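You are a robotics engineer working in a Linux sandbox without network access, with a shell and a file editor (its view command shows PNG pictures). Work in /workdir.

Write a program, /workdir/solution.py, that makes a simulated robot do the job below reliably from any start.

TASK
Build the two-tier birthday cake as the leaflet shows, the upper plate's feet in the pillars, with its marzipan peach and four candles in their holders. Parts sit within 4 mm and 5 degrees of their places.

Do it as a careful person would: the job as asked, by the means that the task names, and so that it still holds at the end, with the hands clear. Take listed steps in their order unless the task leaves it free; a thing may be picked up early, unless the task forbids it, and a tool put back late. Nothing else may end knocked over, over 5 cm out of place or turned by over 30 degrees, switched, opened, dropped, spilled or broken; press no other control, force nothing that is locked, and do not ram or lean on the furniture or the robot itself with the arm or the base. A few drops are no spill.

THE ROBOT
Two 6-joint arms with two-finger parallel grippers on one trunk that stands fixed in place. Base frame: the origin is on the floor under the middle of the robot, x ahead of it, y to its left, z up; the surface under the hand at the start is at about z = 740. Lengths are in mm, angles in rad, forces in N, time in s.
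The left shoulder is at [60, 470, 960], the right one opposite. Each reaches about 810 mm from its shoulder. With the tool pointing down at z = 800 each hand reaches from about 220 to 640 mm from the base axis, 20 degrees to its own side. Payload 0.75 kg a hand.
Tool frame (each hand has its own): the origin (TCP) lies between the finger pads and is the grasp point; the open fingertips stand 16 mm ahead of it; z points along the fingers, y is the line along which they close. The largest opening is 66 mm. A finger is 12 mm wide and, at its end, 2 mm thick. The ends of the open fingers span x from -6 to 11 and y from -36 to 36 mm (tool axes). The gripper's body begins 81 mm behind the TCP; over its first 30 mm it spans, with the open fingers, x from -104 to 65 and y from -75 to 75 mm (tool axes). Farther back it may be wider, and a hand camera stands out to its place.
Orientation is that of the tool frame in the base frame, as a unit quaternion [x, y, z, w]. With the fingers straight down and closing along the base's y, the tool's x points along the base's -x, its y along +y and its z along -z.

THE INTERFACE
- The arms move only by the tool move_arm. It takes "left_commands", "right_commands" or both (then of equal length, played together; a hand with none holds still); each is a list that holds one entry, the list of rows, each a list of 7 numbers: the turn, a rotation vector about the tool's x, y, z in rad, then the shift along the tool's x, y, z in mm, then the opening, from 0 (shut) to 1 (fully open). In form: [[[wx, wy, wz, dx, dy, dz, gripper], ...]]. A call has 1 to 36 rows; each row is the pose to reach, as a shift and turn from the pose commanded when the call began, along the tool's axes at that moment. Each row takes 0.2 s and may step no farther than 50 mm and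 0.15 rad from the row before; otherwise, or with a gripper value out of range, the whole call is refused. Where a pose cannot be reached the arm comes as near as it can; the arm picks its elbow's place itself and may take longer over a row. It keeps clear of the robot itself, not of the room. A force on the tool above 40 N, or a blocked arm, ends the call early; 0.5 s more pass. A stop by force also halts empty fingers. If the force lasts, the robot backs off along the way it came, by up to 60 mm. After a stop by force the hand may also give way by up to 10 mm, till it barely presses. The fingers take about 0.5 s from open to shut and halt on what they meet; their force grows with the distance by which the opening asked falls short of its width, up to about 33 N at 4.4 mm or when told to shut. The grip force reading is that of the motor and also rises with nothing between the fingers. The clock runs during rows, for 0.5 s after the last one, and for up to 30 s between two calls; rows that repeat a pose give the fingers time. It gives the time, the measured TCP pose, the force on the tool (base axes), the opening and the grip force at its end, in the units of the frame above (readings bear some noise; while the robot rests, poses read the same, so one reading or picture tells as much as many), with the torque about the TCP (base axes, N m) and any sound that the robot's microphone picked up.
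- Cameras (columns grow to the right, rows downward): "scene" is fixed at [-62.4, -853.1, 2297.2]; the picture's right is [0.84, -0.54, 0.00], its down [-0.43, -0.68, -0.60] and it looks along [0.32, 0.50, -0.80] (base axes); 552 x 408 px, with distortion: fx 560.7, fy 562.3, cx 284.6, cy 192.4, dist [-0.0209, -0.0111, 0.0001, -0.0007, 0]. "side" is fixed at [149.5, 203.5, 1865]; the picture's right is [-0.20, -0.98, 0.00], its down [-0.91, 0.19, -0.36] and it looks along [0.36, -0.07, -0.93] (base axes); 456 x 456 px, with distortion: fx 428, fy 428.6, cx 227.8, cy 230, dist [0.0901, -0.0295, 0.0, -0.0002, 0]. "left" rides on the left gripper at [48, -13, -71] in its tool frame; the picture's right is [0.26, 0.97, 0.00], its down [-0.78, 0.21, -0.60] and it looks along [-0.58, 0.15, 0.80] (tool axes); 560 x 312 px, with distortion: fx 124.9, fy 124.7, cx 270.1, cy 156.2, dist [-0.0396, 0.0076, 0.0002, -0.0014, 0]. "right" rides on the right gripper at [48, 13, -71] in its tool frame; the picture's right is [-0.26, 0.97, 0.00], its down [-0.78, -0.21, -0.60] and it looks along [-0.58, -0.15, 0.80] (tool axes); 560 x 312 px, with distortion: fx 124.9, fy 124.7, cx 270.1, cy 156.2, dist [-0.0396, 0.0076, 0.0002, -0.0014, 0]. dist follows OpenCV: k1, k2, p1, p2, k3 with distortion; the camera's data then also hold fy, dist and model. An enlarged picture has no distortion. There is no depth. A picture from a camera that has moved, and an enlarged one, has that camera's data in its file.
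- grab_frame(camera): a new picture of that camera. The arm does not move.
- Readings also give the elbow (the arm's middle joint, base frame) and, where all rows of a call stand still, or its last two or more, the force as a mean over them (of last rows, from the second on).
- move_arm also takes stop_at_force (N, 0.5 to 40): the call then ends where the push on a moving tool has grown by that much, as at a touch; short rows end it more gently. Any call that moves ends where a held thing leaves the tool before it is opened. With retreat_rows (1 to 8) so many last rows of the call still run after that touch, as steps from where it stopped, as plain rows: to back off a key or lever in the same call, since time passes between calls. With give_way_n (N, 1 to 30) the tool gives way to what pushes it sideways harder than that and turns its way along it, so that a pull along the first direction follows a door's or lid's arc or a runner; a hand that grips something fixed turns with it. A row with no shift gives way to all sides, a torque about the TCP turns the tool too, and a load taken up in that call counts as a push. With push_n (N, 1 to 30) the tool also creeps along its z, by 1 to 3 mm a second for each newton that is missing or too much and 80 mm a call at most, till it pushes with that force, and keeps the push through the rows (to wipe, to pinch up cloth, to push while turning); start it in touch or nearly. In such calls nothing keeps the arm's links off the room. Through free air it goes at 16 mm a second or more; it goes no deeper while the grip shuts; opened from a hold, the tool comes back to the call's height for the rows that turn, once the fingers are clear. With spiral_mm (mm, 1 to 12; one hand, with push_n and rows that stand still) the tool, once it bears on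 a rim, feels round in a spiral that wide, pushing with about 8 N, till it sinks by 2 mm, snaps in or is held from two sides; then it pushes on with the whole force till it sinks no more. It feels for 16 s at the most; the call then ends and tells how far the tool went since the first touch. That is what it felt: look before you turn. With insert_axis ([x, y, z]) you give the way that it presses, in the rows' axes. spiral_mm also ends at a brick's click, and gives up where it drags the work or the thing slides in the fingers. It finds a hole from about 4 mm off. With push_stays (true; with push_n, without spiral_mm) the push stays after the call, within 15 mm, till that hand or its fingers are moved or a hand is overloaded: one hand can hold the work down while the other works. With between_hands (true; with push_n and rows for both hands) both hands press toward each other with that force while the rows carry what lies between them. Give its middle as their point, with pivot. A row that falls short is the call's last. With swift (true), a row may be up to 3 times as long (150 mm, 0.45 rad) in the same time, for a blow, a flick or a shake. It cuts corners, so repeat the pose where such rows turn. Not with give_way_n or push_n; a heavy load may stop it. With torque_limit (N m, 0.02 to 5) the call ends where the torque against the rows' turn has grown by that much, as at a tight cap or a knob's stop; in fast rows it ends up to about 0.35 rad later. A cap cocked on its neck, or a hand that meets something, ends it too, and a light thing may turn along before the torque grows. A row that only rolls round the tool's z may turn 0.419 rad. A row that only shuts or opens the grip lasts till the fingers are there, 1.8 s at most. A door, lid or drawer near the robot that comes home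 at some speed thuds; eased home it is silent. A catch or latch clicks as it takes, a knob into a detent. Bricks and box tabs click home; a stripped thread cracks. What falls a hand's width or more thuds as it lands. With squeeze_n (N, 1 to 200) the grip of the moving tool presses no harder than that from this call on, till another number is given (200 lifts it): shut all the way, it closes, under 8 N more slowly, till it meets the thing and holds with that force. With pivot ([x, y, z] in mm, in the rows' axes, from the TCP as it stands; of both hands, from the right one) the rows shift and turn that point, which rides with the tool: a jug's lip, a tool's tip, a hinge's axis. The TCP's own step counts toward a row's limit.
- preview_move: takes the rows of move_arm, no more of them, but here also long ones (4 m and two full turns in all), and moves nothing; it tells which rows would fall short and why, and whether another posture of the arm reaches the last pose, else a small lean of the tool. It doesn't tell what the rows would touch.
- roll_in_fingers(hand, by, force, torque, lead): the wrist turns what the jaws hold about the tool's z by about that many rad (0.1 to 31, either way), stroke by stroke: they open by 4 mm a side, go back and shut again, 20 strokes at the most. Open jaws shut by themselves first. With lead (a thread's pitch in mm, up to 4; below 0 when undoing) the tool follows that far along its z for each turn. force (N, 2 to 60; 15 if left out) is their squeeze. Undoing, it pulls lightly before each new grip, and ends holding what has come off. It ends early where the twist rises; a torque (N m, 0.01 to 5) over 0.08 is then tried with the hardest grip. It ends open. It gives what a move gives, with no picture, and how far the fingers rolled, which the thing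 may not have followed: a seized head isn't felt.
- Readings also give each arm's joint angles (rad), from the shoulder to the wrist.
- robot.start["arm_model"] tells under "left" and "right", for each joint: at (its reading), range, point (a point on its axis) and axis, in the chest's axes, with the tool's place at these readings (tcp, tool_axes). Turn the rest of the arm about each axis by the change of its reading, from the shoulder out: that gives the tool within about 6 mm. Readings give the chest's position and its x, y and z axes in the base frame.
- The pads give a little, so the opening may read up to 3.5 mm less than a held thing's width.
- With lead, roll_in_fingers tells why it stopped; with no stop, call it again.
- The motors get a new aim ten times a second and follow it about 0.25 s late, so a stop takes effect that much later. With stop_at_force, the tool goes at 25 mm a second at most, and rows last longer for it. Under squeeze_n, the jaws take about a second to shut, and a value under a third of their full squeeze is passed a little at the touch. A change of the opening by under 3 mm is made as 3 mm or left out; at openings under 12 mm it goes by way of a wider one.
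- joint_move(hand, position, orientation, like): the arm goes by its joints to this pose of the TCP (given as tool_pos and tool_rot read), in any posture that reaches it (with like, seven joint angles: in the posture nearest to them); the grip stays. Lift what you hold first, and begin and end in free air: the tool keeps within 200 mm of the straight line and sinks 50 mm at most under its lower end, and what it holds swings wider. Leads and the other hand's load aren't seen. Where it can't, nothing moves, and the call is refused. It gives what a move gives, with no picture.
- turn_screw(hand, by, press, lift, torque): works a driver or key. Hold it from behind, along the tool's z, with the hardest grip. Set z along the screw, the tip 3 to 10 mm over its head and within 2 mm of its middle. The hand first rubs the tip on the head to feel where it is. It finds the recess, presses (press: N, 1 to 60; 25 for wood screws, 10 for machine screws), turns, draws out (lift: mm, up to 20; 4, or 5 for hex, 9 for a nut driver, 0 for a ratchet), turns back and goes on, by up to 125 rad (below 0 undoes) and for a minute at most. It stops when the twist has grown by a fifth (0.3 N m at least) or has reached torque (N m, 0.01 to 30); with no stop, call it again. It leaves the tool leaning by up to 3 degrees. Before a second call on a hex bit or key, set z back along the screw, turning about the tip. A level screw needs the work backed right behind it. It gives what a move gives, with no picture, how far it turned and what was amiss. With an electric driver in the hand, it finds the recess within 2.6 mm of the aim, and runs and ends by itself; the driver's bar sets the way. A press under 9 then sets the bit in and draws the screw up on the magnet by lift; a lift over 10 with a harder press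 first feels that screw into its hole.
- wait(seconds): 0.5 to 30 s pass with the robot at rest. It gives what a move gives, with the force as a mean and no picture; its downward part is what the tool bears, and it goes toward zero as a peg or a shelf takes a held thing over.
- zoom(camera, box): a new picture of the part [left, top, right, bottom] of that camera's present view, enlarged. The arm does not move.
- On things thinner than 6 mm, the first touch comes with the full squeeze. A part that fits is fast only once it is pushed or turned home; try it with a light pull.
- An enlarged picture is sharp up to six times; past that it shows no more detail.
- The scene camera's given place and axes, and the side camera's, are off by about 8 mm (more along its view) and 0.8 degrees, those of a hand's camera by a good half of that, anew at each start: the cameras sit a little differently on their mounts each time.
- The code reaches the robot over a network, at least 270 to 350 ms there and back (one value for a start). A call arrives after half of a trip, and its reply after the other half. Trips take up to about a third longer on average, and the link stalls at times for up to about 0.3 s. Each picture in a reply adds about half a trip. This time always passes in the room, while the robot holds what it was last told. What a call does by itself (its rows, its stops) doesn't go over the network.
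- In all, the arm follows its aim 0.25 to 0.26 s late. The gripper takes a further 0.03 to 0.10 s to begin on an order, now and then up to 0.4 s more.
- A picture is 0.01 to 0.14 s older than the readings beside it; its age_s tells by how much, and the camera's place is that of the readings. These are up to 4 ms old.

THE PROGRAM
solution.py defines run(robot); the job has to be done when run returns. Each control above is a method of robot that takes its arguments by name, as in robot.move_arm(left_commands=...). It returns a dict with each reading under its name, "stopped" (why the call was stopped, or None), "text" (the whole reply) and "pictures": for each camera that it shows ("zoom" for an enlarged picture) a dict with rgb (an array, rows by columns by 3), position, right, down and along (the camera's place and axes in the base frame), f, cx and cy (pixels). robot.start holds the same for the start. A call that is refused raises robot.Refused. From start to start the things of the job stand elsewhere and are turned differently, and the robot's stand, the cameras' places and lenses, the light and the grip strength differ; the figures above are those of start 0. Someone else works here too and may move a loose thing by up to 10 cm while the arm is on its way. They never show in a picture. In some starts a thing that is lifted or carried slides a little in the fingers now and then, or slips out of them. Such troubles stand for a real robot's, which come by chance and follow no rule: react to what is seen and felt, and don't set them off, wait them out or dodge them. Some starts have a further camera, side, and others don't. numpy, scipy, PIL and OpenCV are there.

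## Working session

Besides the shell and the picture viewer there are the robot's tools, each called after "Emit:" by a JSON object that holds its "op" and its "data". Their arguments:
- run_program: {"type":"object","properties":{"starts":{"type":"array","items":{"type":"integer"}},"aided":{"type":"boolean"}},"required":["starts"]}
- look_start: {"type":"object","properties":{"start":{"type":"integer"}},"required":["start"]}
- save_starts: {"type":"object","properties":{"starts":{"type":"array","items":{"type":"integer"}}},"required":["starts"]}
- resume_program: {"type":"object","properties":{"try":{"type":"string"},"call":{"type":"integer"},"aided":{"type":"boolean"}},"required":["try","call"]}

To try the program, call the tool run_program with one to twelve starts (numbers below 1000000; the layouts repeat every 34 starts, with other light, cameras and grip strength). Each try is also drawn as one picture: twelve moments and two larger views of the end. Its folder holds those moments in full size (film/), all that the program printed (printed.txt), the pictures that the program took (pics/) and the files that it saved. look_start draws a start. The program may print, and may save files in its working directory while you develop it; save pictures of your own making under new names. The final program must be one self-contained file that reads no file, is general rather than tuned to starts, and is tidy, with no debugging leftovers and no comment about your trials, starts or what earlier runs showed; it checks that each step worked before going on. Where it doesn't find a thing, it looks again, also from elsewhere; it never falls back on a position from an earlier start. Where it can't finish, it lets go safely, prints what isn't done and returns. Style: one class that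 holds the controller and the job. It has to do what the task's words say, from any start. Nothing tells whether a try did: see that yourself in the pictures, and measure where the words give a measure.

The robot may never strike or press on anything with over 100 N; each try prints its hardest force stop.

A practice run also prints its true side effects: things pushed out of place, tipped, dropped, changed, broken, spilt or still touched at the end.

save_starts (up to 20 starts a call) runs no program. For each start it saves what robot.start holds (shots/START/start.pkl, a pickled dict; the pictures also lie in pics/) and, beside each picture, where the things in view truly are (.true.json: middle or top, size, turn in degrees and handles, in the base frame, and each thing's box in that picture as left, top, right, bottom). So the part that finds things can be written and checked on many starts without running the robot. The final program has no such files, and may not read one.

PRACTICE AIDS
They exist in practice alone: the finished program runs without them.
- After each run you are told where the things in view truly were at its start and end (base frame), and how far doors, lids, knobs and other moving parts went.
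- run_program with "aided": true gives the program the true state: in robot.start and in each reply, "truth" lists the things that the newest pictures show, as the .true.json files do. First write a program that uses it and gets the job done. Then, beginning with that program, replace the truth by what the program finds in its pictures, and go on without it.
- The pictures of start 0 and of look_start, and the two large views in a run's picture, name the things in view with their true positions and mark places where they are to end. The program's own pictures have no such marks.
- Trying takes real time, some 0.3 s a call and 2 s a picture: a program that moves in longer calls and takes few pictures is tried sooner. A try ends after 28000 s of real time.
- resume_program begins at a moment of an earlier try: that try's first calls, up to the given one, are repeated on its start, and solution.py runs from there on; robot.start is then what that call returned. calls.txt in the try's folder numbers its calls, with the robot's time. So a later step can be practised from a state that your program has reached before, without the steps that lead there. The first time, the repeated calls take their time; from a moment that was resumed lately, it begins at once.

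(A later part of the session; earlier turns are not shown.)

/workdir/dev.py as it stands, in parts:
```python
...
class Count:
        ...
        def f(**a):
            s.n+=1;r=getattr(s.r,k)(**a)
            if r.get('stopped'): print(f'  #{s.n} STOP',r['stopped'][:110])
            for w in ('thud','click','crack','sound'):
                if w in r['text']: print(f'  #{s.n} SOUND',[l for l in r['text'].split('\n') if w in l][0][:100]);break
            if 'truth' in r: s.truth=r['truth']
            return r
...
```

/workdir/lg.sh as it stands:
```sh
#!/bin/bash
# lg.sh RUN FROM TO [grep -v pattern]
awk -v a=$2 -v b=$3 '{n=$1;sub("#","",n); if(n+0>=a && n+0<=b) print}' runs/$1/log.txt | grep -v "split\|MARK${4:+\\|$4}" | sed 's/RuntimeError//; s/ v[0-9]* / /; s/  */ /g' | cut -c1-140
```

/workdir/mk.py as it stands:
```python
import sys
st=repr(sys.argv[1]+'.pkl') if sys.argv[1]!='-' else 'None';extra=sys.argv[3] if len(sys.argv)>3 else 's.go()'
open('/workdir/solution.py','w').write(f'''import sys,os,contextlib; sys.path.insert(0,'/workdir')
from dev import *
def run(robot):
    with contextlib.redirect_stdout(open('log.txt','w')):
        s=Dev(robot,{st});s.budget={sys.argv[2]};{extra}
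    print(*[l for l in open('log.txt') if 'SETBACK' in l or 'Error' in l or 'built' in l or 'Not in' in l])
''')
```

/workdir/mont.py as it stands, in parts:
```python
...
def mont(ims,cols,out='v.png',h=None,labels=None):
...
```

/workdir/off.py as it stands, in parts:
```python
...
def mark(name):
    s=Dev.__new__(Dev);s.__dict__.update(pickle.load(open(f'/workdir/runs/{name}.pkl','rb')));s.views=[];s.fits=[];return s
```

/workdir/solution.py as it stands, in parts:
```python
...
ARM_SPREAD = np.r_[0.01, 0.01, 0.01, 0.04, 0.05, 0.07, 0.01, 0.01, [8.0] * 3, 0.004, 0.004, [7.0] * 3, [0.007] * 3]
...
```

View /workdir/runs/054_start123/film.png

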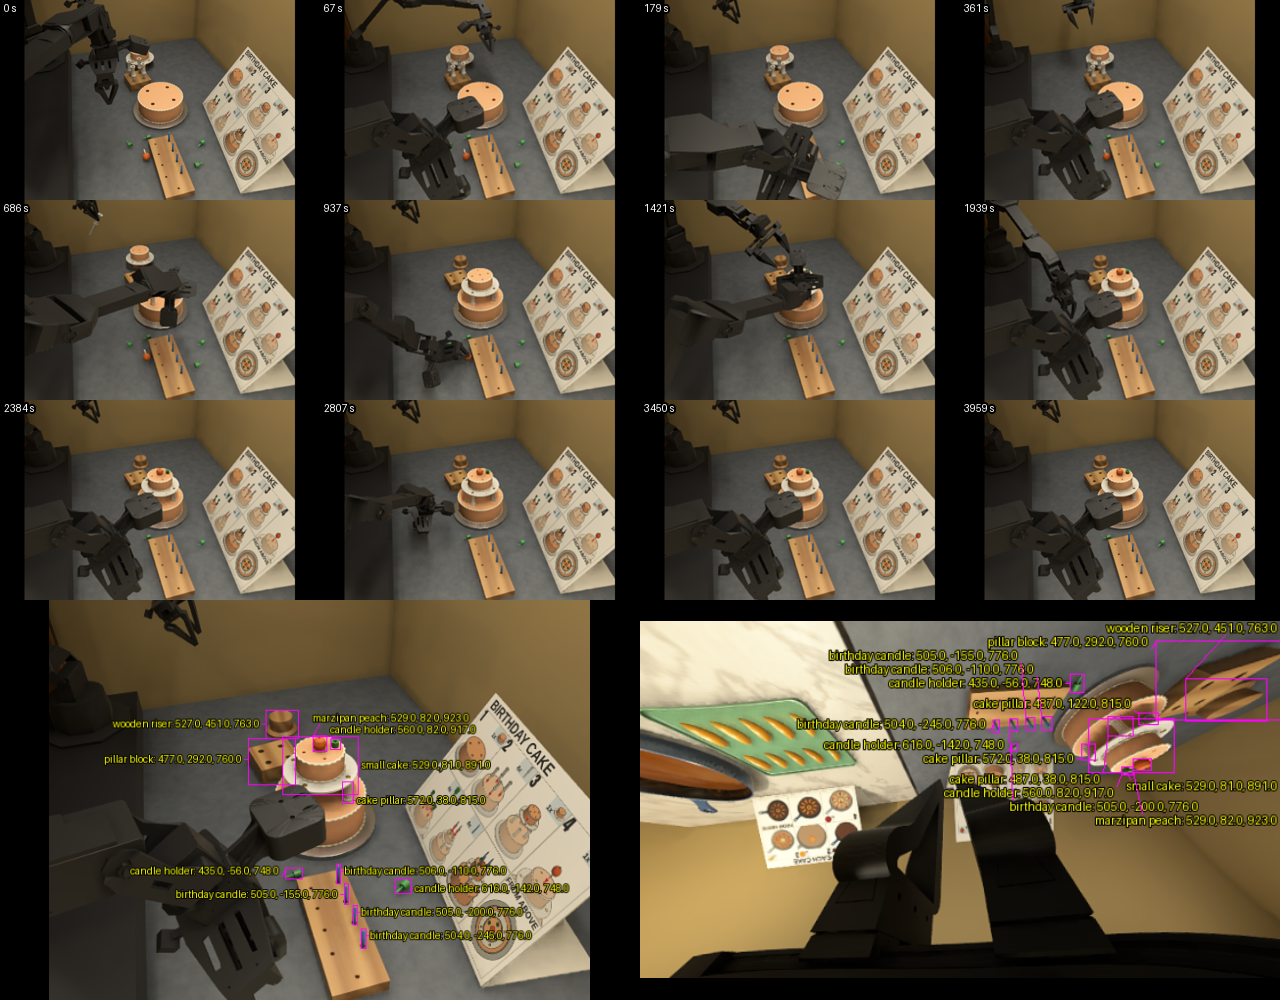

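```bash
cd /workdir && cat mont.py off.py; grep -v "joint_move$\|zoom$\|move_arm$" runs/054_start123/calls.txt | head; grep -v "joint_move$\|zoom$\|move_arm$" runs/054_start122/calls.txt | head; cat runs/054_start123/pics/1*_zoom.json | head -c 700; echo; awk '$4!="joint_move" && $1>560 && $1<1500{printf "%s%s ", $1, substr($4,1,1)}' runs/054_start123/calls.txt
```

```text
import sys,cv2,numpy as np
def mont(ims,cols,out='v.png',h=None,labels=None):
    ims=[cv2.imread(i) if isinstance(i,str) else i for i in ims]
    if h: ims=[cv2.resize(i,(int(i.shape[1]*h/i.shape[0]),h),interpolation=cv2.INTER_AREA if h<i.shape[0] else cv2.INTER_CUBIC) for i in ims]
    H=max(i.shape[0] for i in ims);W=max(i.shape[1] for i in ims)
    rows=(len(ims)+cols-1)//cols
    M=np.zeros((rows*H,cols*W,3),np.uint8)
    for k,i in enumerate(ims):
        M[k//cols*H:k//cols*H+i.shape[0],k%cols*W:k%cols*W+i.shape[1]]=i
        if labels: cv2.putText(M,labels[k],(k%cols*W+3,k//cols*H+14),0,0.5,(0,255,255),1)
    cv2.imwrite(out,M)
if __name__=='__main__':
    fs=sys.argv[3:]
    mont(fs,int(sys.argv[1]),h=int(sys.argv[2]) or None,labels=[f.split('/')[-1][:-4] for f in fs])
from dev import *
from mont import mont
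import glob
def load(run):
    d=pickle.load(open(glob.glob(f'/workdir/runs/{run}/state.pkl')[0],'rb'))
    s=Dev.__new__(Dev);s.__dict__.update(d)
    for v in s.views: v.rgb=v.rgb.astype(np.float32);v.logs=np.log(v.rgb+12)
    return s
def planeview(v,O,U,V,ur,vr,k,step,gamma=1):
    a,b=np.meshgrid(np.arange(*ur,1/k),np.arange(*vr,1/k))
    uv=project(v,O+a[...,None]*U+b[...,None]*V).astype(np.float32)
    im=cv2.remap((255*(v.rgb[:,:,::-1]/255)**gamma).astype(np.uint8),uv[...,0],uv[...,1],cv2.INTER_CUBIC)
    for x in range(int(np.ceil(ur[0]/step))*step,ur[1],step): c=int(round((x-ur[0])*k));im[::5,c]=(0,255,255);cv2.putText(im,str(x),(c,im.shape[0]-3),0,.35,(0,255,255))
    for y in range(int(np.ceil(vr[0]/step))*step,vr[1],step): r=int(round((y-vr[0])*k));im[r,::5]=(0,255,255);cv2.putText(im,str(y),(0,r),0,.35,(0,255,255))
    return im

def draw(v,shape,F,im=None,col=(255,0,255)):
    im=v.rgb[:,:,::-1].astype(np.uint8).copy() if im is None else im
    got=[];old=cv2.remap
    def spy(a,m,*r,**k): got.append(m);return old(a,m,*r,**k)
    cv2.remap=spy;agreement(shape,v,F[None],0);cv2.remap=old
    for p in got[0][0]:
        if np.abs(p).max()<2000: cv2.circle(im,tuple(int(x) for x in (p*16).round()),16,col,-1,cv2.LINE_AA,4)
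    return im

def mark(name):
    s=Dev.__new__(Dev);s.__dict__.update(pickle.load(open(f'/workdir/runs/{name}.pkl','rb')));s.views=[];s.fits=[];return s
{"position": [562.9, 175.0, 968.6], "right": [0.9816, 0.0562, -0.1825], "down": [0.1822, 0.0117, 0.9832], "along": [0.0574, -0.9984, 0.0013], "f": 518.8, "cx": 260.2, "cy": 301.6, "age_s": 0.045}{"position": [476.3, 41.3, 1045.6], "right": [0.3075, 0.041, 0.9506], "down": [-0.2845, -0.9494, 0.133], "along": [0.908, -0.3114, -0.2803], "f": 577.1, "cx": 632.0, "cy": 450.9, "age_s": 0.032}{"position": [354.4, -122.3, 1024.4], "right": [0.9768, -0.0728, 0.2017], "down": [-0.0495, -0.9917, -0.1184], "along": [0.2087, 0.1056, -0.9723], "f": 271.7, "cx": 109.0, "cy": 359.0, "age_s": 0.028}{"position": [564.0, 176.0, 943.9], "right": [0.9826, 0.0548, -0.1777], "down": [0.1778, 0.0031, 0.9841], "alon
565z 566z 573z 577z 580z 584z 585m 602m 606m 607m 615m 616z 624m 628m 629m 642z 654z 662z 671m 687z 692z 696m 701z 710m 712m 714m 727z 731z 739z 744z 748z 753z 754m 760z 765m 780m 781m 795z 799z 800m 804z 812m 824m 830z 831z 835z 836z 847z 848z 849m 854z 855z 861m 864z 869m 883m 884m 898z 902z 903m 907z 915m 928m 934z 935z 940z 941z 954z 955z 956m 961z 962z 968m 973z 980m 991m 995z 996z 1001z 1002z 1006z 1007z 1020z 1021z 1036z 1040z 1056z 1057z 1062z 1063z 1075z 1076z 1091z 1095z 1111z 1112z 1117z 1118z 1128z 1129z 1145z 1149z 1165m 1166m 1180z 1185z 1191m 1196z 1200m 1215z 1216z 1221z 1222z 1236z 1241z 1257z 1258z 1263z 1264z 1277z 1281z 1296z 1297z 1302z 1303z 1318z 1322z 1340m 1341m 1354z 1358z 1361z 1367m 1372z 1377m 1382m 1391z 1396z 1400z 1403z 1406z 1409z 1416z 1420z 1423z 1426z 1429z 1434z 1443z 1448z 1451z 1455z 1460m 1465z 1476m 1479m 1491z 1496z 1499z 
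```

```bash
cd /workdir && cat > pc.py <<'E'
"pc.py RUN COLS H call... : the zoom pictures taken at these calls"
import sys,glob,re
from mont import mont
run=sys.argv[1]
zs=[int(l.split()[0]) for l in open(f'runs/{run}/calls.txt') if l.split()[3]=='zoom']
fs=sorted(glob.glob(f'runs/{run}/pics/*_zoom.png'),key=lambda f:int(f.split('/')[-1].split('_')[0]))
m=dict(zip(zs,fs));print(len(zs),len(fs))
cs=[]
for a in sys.argv[4:]:
    lo,hi=map(int,(a.split('-')*2)[:2]);cs+=[z for z in zs if lo<=z<=hi and z in m]
mont([m[c] for c in cs],int(sys.argv[2]),h=int(sys.argv[3]),labels=[str(c) for c in cs])
E
python3 pc.py 054_start123 4 200 973-1129
```

```text
375 375
```

View /workdir/v.png

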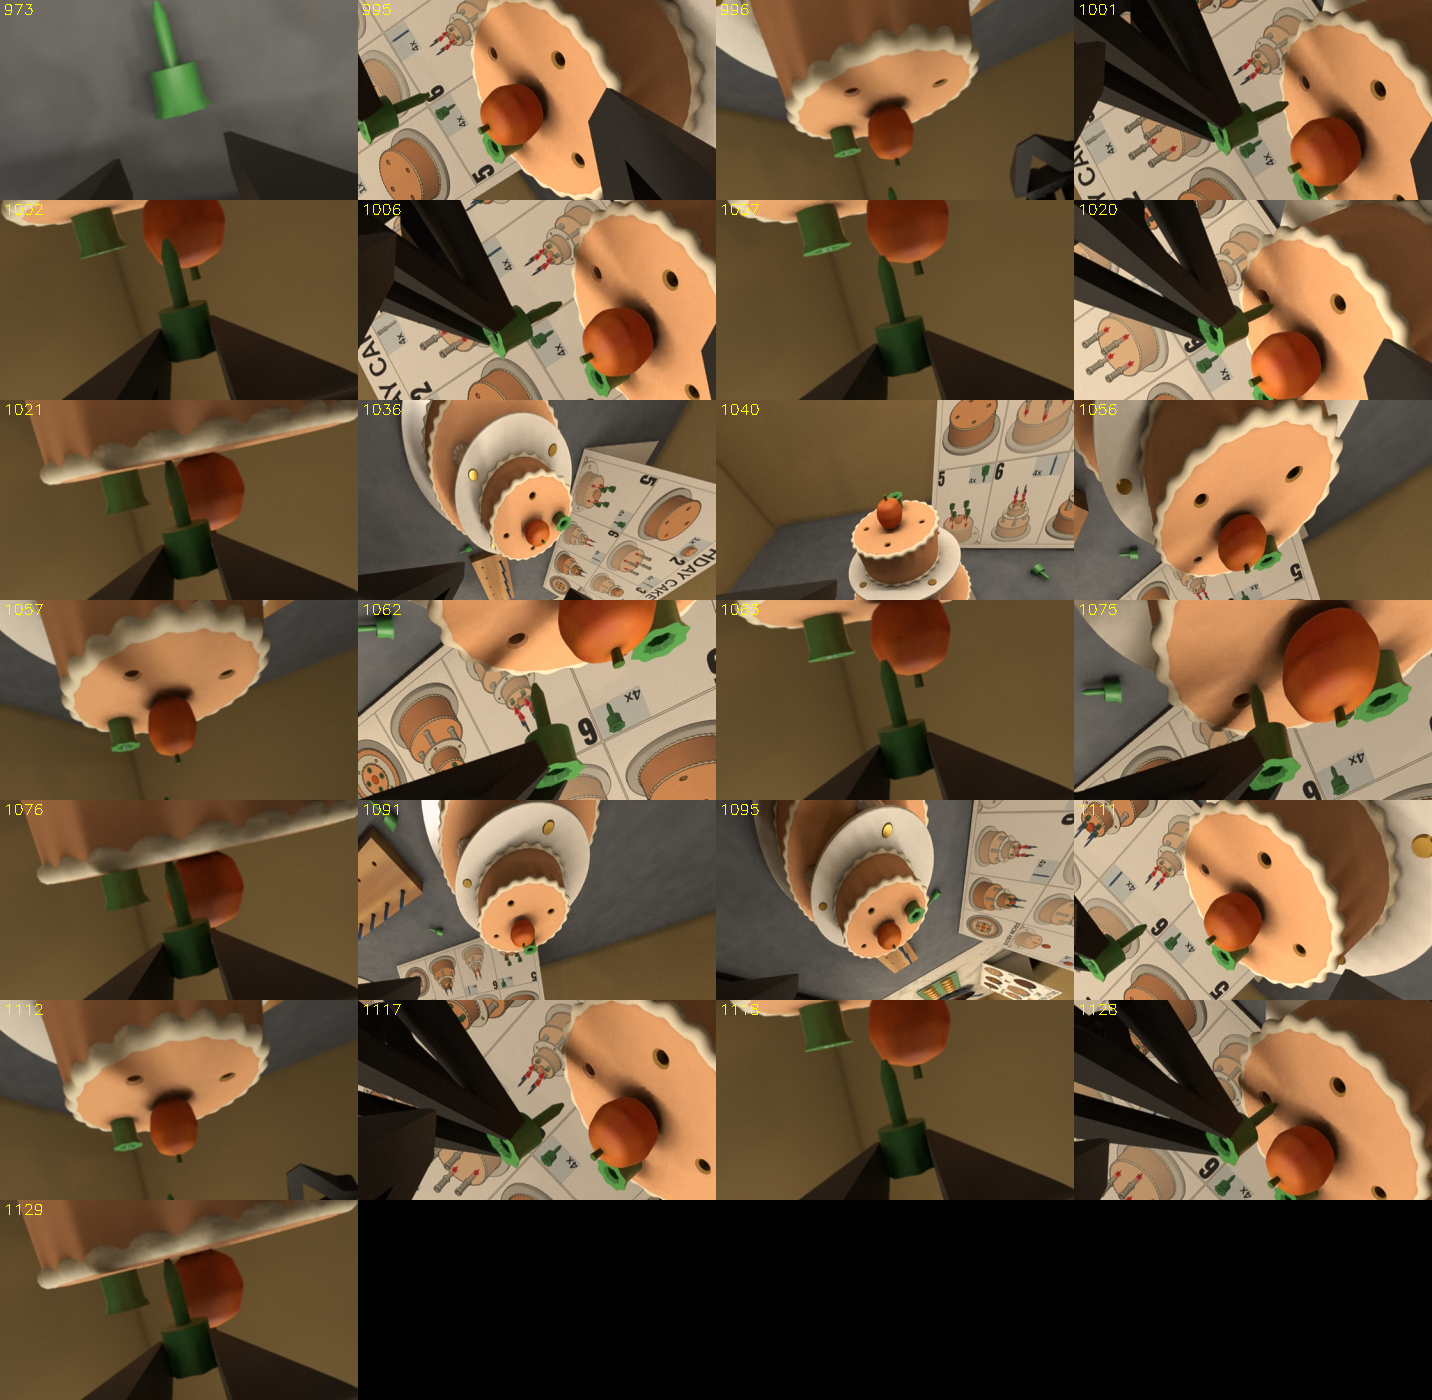

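```bash
cd /workdir && python3 mk.py - 5
```

```text
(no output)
```

Emit:
{"op": "run_program", "data": {"starts": [123,122,118]}}

```text
start 123: the program ran to its end; ended at 1493 s after 1145 calls; force stops 0; side effects: pc holder is still touched; picture: runs/055_start123/film.png
truly, at the start (base frame, mm): cake pillar middle [447.0, 313.0, 803.0], turned -80.0 degrees; cake pillar middle [456.0, 263.0, 803.0], turned -80.0 degrees; cake pillar middle [497.0, 321.0, 803.0], turned -80.0 degrees; cake pillar middle [505.0, 272.0, 803.0], turned -80.0 degrees; small cake middle [525.0, 452.0, 804.0], turned -96.0 degrees; candle holder middle [435.0, -56.0, 748.0], turned 99.0 degrees; birthday candle middle [506.0, -110.0, 776.0], turned -91.0 degrees; candle holder middle [367.0, -64.0, 748.0], turned 23.0 degrees; birthday candle middle [505.0, -155.0, 776.0], turned -91.0 degrees; candle holder middle [616.0, -142.0, 748.0], turned 119.0 degrees; birthday candle middle [505.0, -200.0, 776.0], turned -91.0 degrees; candle holder middle [577.0, -220.0, 748.0], turned -84.0 degrees; birthday candle middle [504.0, -245.0, 776.0], turned -91.0 degrees; marzipan peach middle [413.0, -139.0, 761.0], turned 176.0 degrees; candle block middle [480.0, -198.0, 753.0], turned -91.0 degrees; large cake middle [529.0, 80.0, 781.0], turned -90.0 degrees
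truly, at the end (base frame, mm): cake pillar middle [487.0, 123.0, 815.0], turned -89.0 degrees; cake pillar middle [572.0, 38.0, 815.0], turned -160.0 degrees; cake pillar middle [486.0, 38.0, 815.0], turned -90.0 degrees; cake pillar middle [572.0, 123.0, 815.0], turned -92.0 degrees; small cake middle [530.0, 81.0, 891.0], turned -90.0 degrees; candle holder middle [435.0, -56.0, 748.0], turned 99.0 degrees; birthday candle middle [506.0, -110.0, 776.0], turned -91.0 degrees; candle holder middle [561.0, 80.0, 917.0], turned 41.0 degrees; birthday candle middle [505.0, -155.0, 776.0], turned -91.0 degrees; candle holder middle [616.0, -142.0, 748.0], turned 119.0 degrees; birthday candle middle [505.0, -200.0, 776.0], turned -91.0 degrees; candle holder middle [530.0, 55.0, 935.0], turned -151.0 degrees; birthday candle middle [504.0, -245.0, 776.0], turned -91.0 degrees; marzipan peach middle [530.0, 81.0, 922.0], turned 89.0 degrees; large cake middle [529.0, 80.0, 781.0], turned -90.0 degrees; pillar block middle [477.0, 292.0, 760.0], turned -81.0 degrees
#854 v136 SETBACK RuntimeError('the right hand missed the holder') ['fill', 'fetch', 'pick']
 #941 v149 SETBACK RuntimeError('the holder does not go into its seat') ['fill', 'insert']
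 #996 v157 SETBACK RuntimeError('the holder does not go into its seat') ['fill', 'insert']
 #1050 v165 SETBACK RuntimeError('the holder does not go into its seat') ['fill', 'insert']
 #1145 v177 SETBACK RuntimeError('the holder does not go into its seat') ['fill', 'insert']

start 122: the program ran to its end; ended at 1810 s after 1427 calls; force stops 0; side effects: none; picture: runs/055_start122/film.png
truly, at the start (base frame, mm): cake pillar middle [428.0, 344.0, 803.0], turned -117.0 degrees; cake pillar middle [405.0, 300.0, 803.0], turned -117.0 degrees; cake pillar middle [472.0, 321.0, 803.0], turned -117.0 degrees; cake pillar middle [449.0, 277.0, 803.0], turned -117.0 degrees; small cake middle [635.0, 451.0, 804.0], turned -58.0 degrees; candle holder middle [603.0, -272.0, 748.0], turned 136.0 degrees; birthday candle middle [509.0, -113.0, 776.0], turned -90.0 degrees; candle holder middle [556.0, -157.0, 748.0], turned 124.0 degrees; birthday candle middle [509.0, -158.0, 776.0], turned -90.0 degrees; candle holder middle [410.0, -287.0, 747.0], turned 175.0 degrees; birthday candle middle [509.0, -203.0, 776.0], turned -90.0 degrees; candle holder middle [386.0, -240.0, 748.0], turned -21.0 degrees; birthday candle middle [509.0, -248.0, 776.0], turned -90.0 degrees; marzipan peach middle [419.0, -223.0, 761.0], turned -27.0 degrees; pillar block middle [439.0, 311.0, 760.0], turned -117.0 degrees; candle block middle [484.0, -200.0, 753.0], turned -90.0 degrees
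truly, at the end (base frame, mm): cake pillar middle [486.0, 37.0, 815.0], turned -95.0 degrees; cake pillar middle [486.0, 122.0, 815.0], turned -179.0 degrees; cake pillar middle [571.0, 123.0, 815.0], turned -177.0 degrees; cake pillar middle [572.0, 38.0, 815.0], turned 111.0 degrees; small cake middle [529.0, 80.0, 891.0], turned -90.0 degrees; candle holder middle [529.0, 110.0, 917.0], turned 21.0 degrees; birthday candle middle [530.0, 49.0, 952.0], turned -72.0 degrees; candle holder middle [499.0, 80.0, 917.0], turned 93.0 degrees; birthday candle middle [560.0, 80.0, 952.0], turned -32.0 degrees; candle holder middle [530.0, 49.0, 917.0], turned -45.0 degrees; birthday candle middle [530.0, 110.0, 952.0], turned -25.0 degrees; candle holder middle [560.0, 80.0, 917.0], turned 34.0 degrees; birthday candle middle [499.0, 80.0, 952.0], turned -47.0 degrees; marzipan peach middle [529.0, 80.0, 923.0], turned -108.0 degrees; pillar block middle [437.0, 311.0, 760.0], turned -116.0 degrees; candle block middle [484.0, -200.0, 753.0], turned -90.0 degrees
#1285 v202 SETBACK RuntimeError('the candle does not go into its seat') ['fill', 'insert']
 The cake is built.

start 118: the program ran to its end; ended at 1703 s after 1356 calls; force stops 0; side effects: none; picture: runs/055_start118/film.png
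truly, at the start (base frame, mm): cake pillar middle [362.0, 299.0, 803.0], turned -84.0 degrees; cake pillar middle [367.0, 250.0, 803.0], turned -84.0 degrees; cake pillar middle [411.0, 305.0, 803.0], turned -84.0 degrees; cake pillar middle [416.0, 255.0, 803.0], turned -84.0 degrees; small cake middle [511.0, 448.0, 804.0], turned -56.0 degrees; candle holder middle [527.0, -360.0, 748.0], turned -78.0 degrees; candle holder middle [396.0, -292.0, 748.0], turned 102.0 degrees; candle holder middle [535.0, -63.0, 748.0], turned -91.0 degrees; candle holder middle [382.0, -3.0, 748.0], turned 146.0 degrees; marzipan peach middle [437.0, -65.0, 749.0], turned -171.0 degrees; pillar block middle [389.0, 277.0, 760.0], turned -84.0 degrees; candle block middle [524.0, -201.0, 753.0], turned -71.0 degrees; large cake middle [529.0, 80.0, 781.0], turned -90.0 degrees; wooden riser middle [511.0, 448.0, 762.0], turned -56.0 degrees
truly, at the end (base frame, mm): cake pillar middle [571.0, 122.0, 815.0], turned -26.0 degrees; cake pillar middle [487.0, 37.0, 815.0], turned -83.0 degrees; cake pillar middle [571.0, 37.0, 815.0], turned -63.0 degrees; cake pillar middle [486.0, 122.0, 815.0], turned -68.0 degrees; small cake middle [529.0, 79.0, 891.0], turned -90.0 degrees; candle holder middle [530.0, 110.0, 917.0], turned -9.0 degrees; birthday candle middle [561.0, 78.0, 952.0], turned -43.0 degrees; candle holder middle [529.0, 47.0, 917.0], turned 148.0 degrees; birthday candle middle [529.0, 47.0, 952.0], turned -58.0 degrees; candle holder middle [498.0, 78.0, 917.0], turned 97.0 degrees; birthday candle middle [529.0, 110.0, 952.0], turned -31.0 degrees; candle holder middle [560.0, 78.0, 917.0], turned 9.0 degrees; birthday candle middle [499.0, 78.0, 952.0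], turned -80.0 degrees; marzipan peach middle [529.0, 79.0, 923.0], turned 7.0 degrees; pillar block middle [388.0, 278.0, 760.0], turned -84.0 degrees; wooden riser middle [512.0, 449.0, 763.0], turned -57.0 degrees
The cake is built.
```

```bash
cd /workdir && cp final_054.py solution.py; grep calibrated runs/055_*/log.txt; ./lg.sh 055_start123 640 1000; python3 - <<'E'
from off import *
for r in ('055_start123','055_start122','055_start118'):
    import glob
    m=sorted(glob.glob(f'runs/{r}/m*.pkl'),key=lambda f:int(f.split('/m')[-1][:-4]))[0]
    s=mark(m[5:-4])
    for a in s.arms.values(): print(r,a.name,(a.errors/ARM_SPREAD).round(1))
E
```

```text
runs/055_start118/log.txt:#124 v32 calibrated 26 0.47 [array([531.01,  80.52]), array([512.54, 449.01])]
runs/055_start122/log.txt:#122 v30 calibrated 26 0.59 [array([538.41,  79.57]), array([644.84, 450.51])]
runs/055_start123/log.txt:#123 v32 calibrated 26 0.47 [array([529.05,  73.51]), array([529.1 , 445.66])]
#643 f41 pick peach [412.7, -150.5, 752.5] t157.2@-68 [0.48] d [-0.1 -2.1 -0.4]
#647 at [-0.3 -0.7 -0.5] 0.2
#653 gap 24.0 2.2
#661 at [-0.1 0.7 2.9] 0.3
#662 release [333.4, 54.1, 754.0] t97.7@105
#682 f42 study peach [325.1, 75.1, 752.5] t112.1@92 [0.76 0.72] d [-5.1 9.1 0.2]
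#682 f43 study peach [325.1, 75.2, 752.5] t112.0@92 [0.76 0.72] d [0. 0. 0.]
#682 PICK peach left [325.1, 75.2, 752.5] t112.0@92 worth 4.59 w26.0 slope 43 inpart 25 head -86 camup False
#686 f44 pick peach [324.9, 75.2, 752.5] t112.0@92 [0.85] d [-0.2 0.1 -0. ]
#690 at [0.3 0.2 0.3] 0.4
#696 gap 24.2 4.4
#696 INSERT peach 0 head -102 [529.97 74.13 919.87] [ 0.39 0.85 1.01 1.17 1.31 -1.78]
#708 seat slid [-0.5 0.1] trims [ 0. 0.2 -0.3] [ 0. -0. -0.] [0.74 0.74]
#713 f45 sight_load peach [529.6, 74.2, 965.8] t0.9@-61 [0.63 0.53] d [ 0.2 -0.3 0.2]
#718 at [-0.1 -0.1 0.1] 0.2
#719 at [-0.4 -0.2 -0.1] 0.2
#720 at [-0.6 -0.2 0.5] 0.2
#721 at [-0.6 0.2 -0.9] 0.3
#724 f46 sight_load peach [528.8, 74.0, 935.9] t0.3@66 [0.52 0.37] d [-0.1 -0.4 -0.3]
#724 release [528.9, 74.6, 923.9] t0.5@-31
#731 f47 confirm peach [528.8, 74.3, 932.2] t3.0@31 [0.59 0.57] d [-0.6 0.1 -0.2]
#731 PICK holder right [368.7, -77.5, 747.8] t89.8@-69 worth 0.90 w15.0 slope 84 inpart -5 head -91 camup False
#739 f48 pick holder [368.5, -77.3, 747.5] t89.8@-69 [0.53] d [-0.2 0.2 -0.3]
#743 at [ 0.3 -0.3 0.4] 0.1
#749 gap 13.3 24.0
#756 at [0.5 1. 2.4] 0.3
#757 release [306.2, 2.2, 748.1] t89.8@-0
#777 f49 study holder [311.6, 6.1, 747.5] t89.1@-0 [0.54 0.46] d [-1. 3.9 -0.6]
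#777 f50 study holder [311.6, 6.1, 747.5] t88.9@-0 [0.54 0.46] d [-0.1 -0. -0.1]
#777 PICK holder left [311.6, 6.1, 747.5] t89.1@-0 worth 3.81 w15.0 slope 59 inpart 25 head -142 camup True
#783 f51 pick holder [311.8, 5.6, 747.6] t89.1@-0 [0.46] d [ 0.1 -0.5 0.1]
#792 at [ 0.6 -1.5 1.4] 0.5
#799 gap 14.2 24.3
#799 INSERT holder 3 head -96 [560.48 73.78 919.87] [ 0.36 0.88 0.96 -1.97 -1.2 -1.74]
#815 seat slid [-0. 0.2] trims [ 0.1 0.4 -0.2] [ 0. -0. 0.] [0.45 0.7 ]
#821 f52 sight_load holder [560.8, 72.7, 958.4] t2.9@-121 [0.45 0.39] d [ 0.4 -0.6 -1.4]
#827 at [-0.1 0.2 -0. ] 0.2
#828 at [ 0.1 0.1 -1.9] 0.3
#829 at [-0. 0.1 0.8] 0.2
#832 f53 sight_load holder [560.6, 74.1, 936.1] t4.1@-163 [0.48 0.39] d [0.1 0.3 0.3]
#832 release [560.3, 74.1, 928.8] t0.2@-115
#839 f54 confirm holder [560.1, 74.1, 928.3] t3.3@-92 [0.58 0.44] d [-0.4 0.2 1.9]
#839 PICK holder right [564.5, -228.2, 748.1] t90.4@-175 worth 4.35 w15.0 slope 64 inpart 15 head 58 camup False
#849 f55 pick holder [563.9, -228.0, 748.2] t90.4@-175 [0.52] d [-0.6 0.2 0.1]
#853 at [-0.2 0.3 0. ] 0.2
#854 gap 0.0 18.6
#854 SETBACK ('the right hand missed the holder') ['fill', 'fetch', 'pick']
#876 track small cake [ 0.22 -0.07 0.43 -0.23] [0.64 0.65]
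#876 f56 confirm holder [560.9, 73.3, 927.0] t0.0@0 [0.58 0.53] d [ 0.2 -0.5 0.2]
#876 f57 confirm peach [529.2, 74.6, 932.1] t0.0@0 [0.64 0.55] d [-0.5 0.3 -0.7]
#890 f58 study holder [569.3, -219.3, 747.7] t90.7@-179 [0.48 0.52] d [ 5.4 8.8 -0.5]
#890 f59 study holder [569.3, -219.2, 747.7] t90.7@-179 [0.47 0.52] d [0. 0. 0.]
#890 PICK holder right [569.3, -219.3, 747.7] t90.7@-179 worth 4.35 w15.0 slope 74 inpart 15 head 16 camup False
#896 f60 pick holder [569.0, -219.1, 747.7] t90.7@-179 [0.5] d [-0.3 0.2 0.1]
#900 at [ 0.7 0.4 -0.4] 0.3
#907 gap 13.2 23.9
#907 INSERT holder 2 head 72 [529.13 43.32 920.3 ] [ 0.67 0.76 1.28 1.87 0.56 -2.1 ]
#918 seat slid [ 0.1 -0. ] trims [-0.1 -0. -0.1] [0.2 0.3 0.9] [0.63 0.47]
#925 f61 sight_load holder [527.2, 50.6, 961.6] t0.9@165 [0.4 0.56] d [ 0.4 1.6 -4.4]
#930 f62 sight_load holder [526.8, 48.2, 965.3] t3.0@-124 [0.42 0.57] d [-0.4 -0.9 0. ]
#936 at [-0.2 0.5 -0.1] 0.1
#937 at [ 0.1 -0.2 0.6] 0.1
#938 at [0.5 0.1 3. ] 0.3
#941 f63 sight_load holder [528.9, 50.1, 945.2] t3.7@34 [0.38 0.49] d [0.3 0.8 0.4]
#941 SETBACK ('the holder does not go into its seat') ['fill', 'insert']
#961 track small cake [-0.35 0.36 -0.19 -0.01] [0.53 0.48]
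#961 f64 confirm holder [560.5, 74.4, 927.1] t0.0@0 [0.52 0.52] d [0.1 0.3 0.5]
#961 f65 confirm peach [528.9, 75.1, 932.3] t0.0@0 [0.54 0.62] d [-0.5 0.5 -0.3]
#961 INSERT holder 2 head 72 [528.87 43.64 920.11] [ 0.67 0.75 1.26 1.72 0.54 -1.93]
#979 seat slid [ 0.4 -0.5] trims [-0. -0. -0.] [0.1 0.3 0.7] [0.66 0.51]
#986 f66 sight_load holder [528.3, 50.1, 964.4] t3.1@60 [0.42 0.58] d [ 0.5 1.2 -1.9]
#991 at [ 0.4 -0.2 -0.4] 0.2
#992 at [ 0.3 0.2 -0.2] 0.2
#993 at [0.5 0.3 2. ] 0.4
#996 f67 sight_load holder [528.0, 49.6, 944.7] t1.7@43 [0.39 0.48] d [-0.3 0.1 0.4]
#996 SETBACK ('the holder does not go into its seat') ['fill', 'insert']
055_start123 left [ 0.4  0.6 -0.3  0.6 -0.4  0.3  0.  -0.3 -0.1 -0.   0.  -0.1 -1.2  0.1 -0.1  0.5 -0.2 -0.5 -0. ]
055_start123 right [ 0.3 -0.  -0.5 -1.3  0.5  0.7 -0.3  0.3  0.1  0.  -0.5 -0.6  1.4  1.7  0.3 -1.8 -0.1  0.1  0.1]
055_start122 left [-0.   0.8 -0.6  0.  -0.7  1.2  0.2  0.1  0.  -0.  -0.1  0.3 -1.6  0.7 -0.  -0.5 -0.2  0.4 -0.1]
055_start122 right [ 0.  -0.2 -0.1 -0.  -0.8  0.9  0.   0.1 -0.  -0.  -0.1 -0.  -0.1  0.8  0.  -0.6  1.3  0.8  0.1]
055_start118 left [ 1.7  0.5 -0.8 -1.6  0.5  0.2 -0.5 -0.3  0.5 -0.3 -0.1  0.7 -0.5 -0.  -0.1 -0.9  0.5 -0.9 -0. ]
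055_start118 right [ 2.4 -0.2 -0.5 -1.7 -0.6 -0.2  0.  -0.2 -0.5  0.3 -0.1 -0.5  0.9  1.3 -0.2 -0.4  0.7 -0.1  0. ]
```

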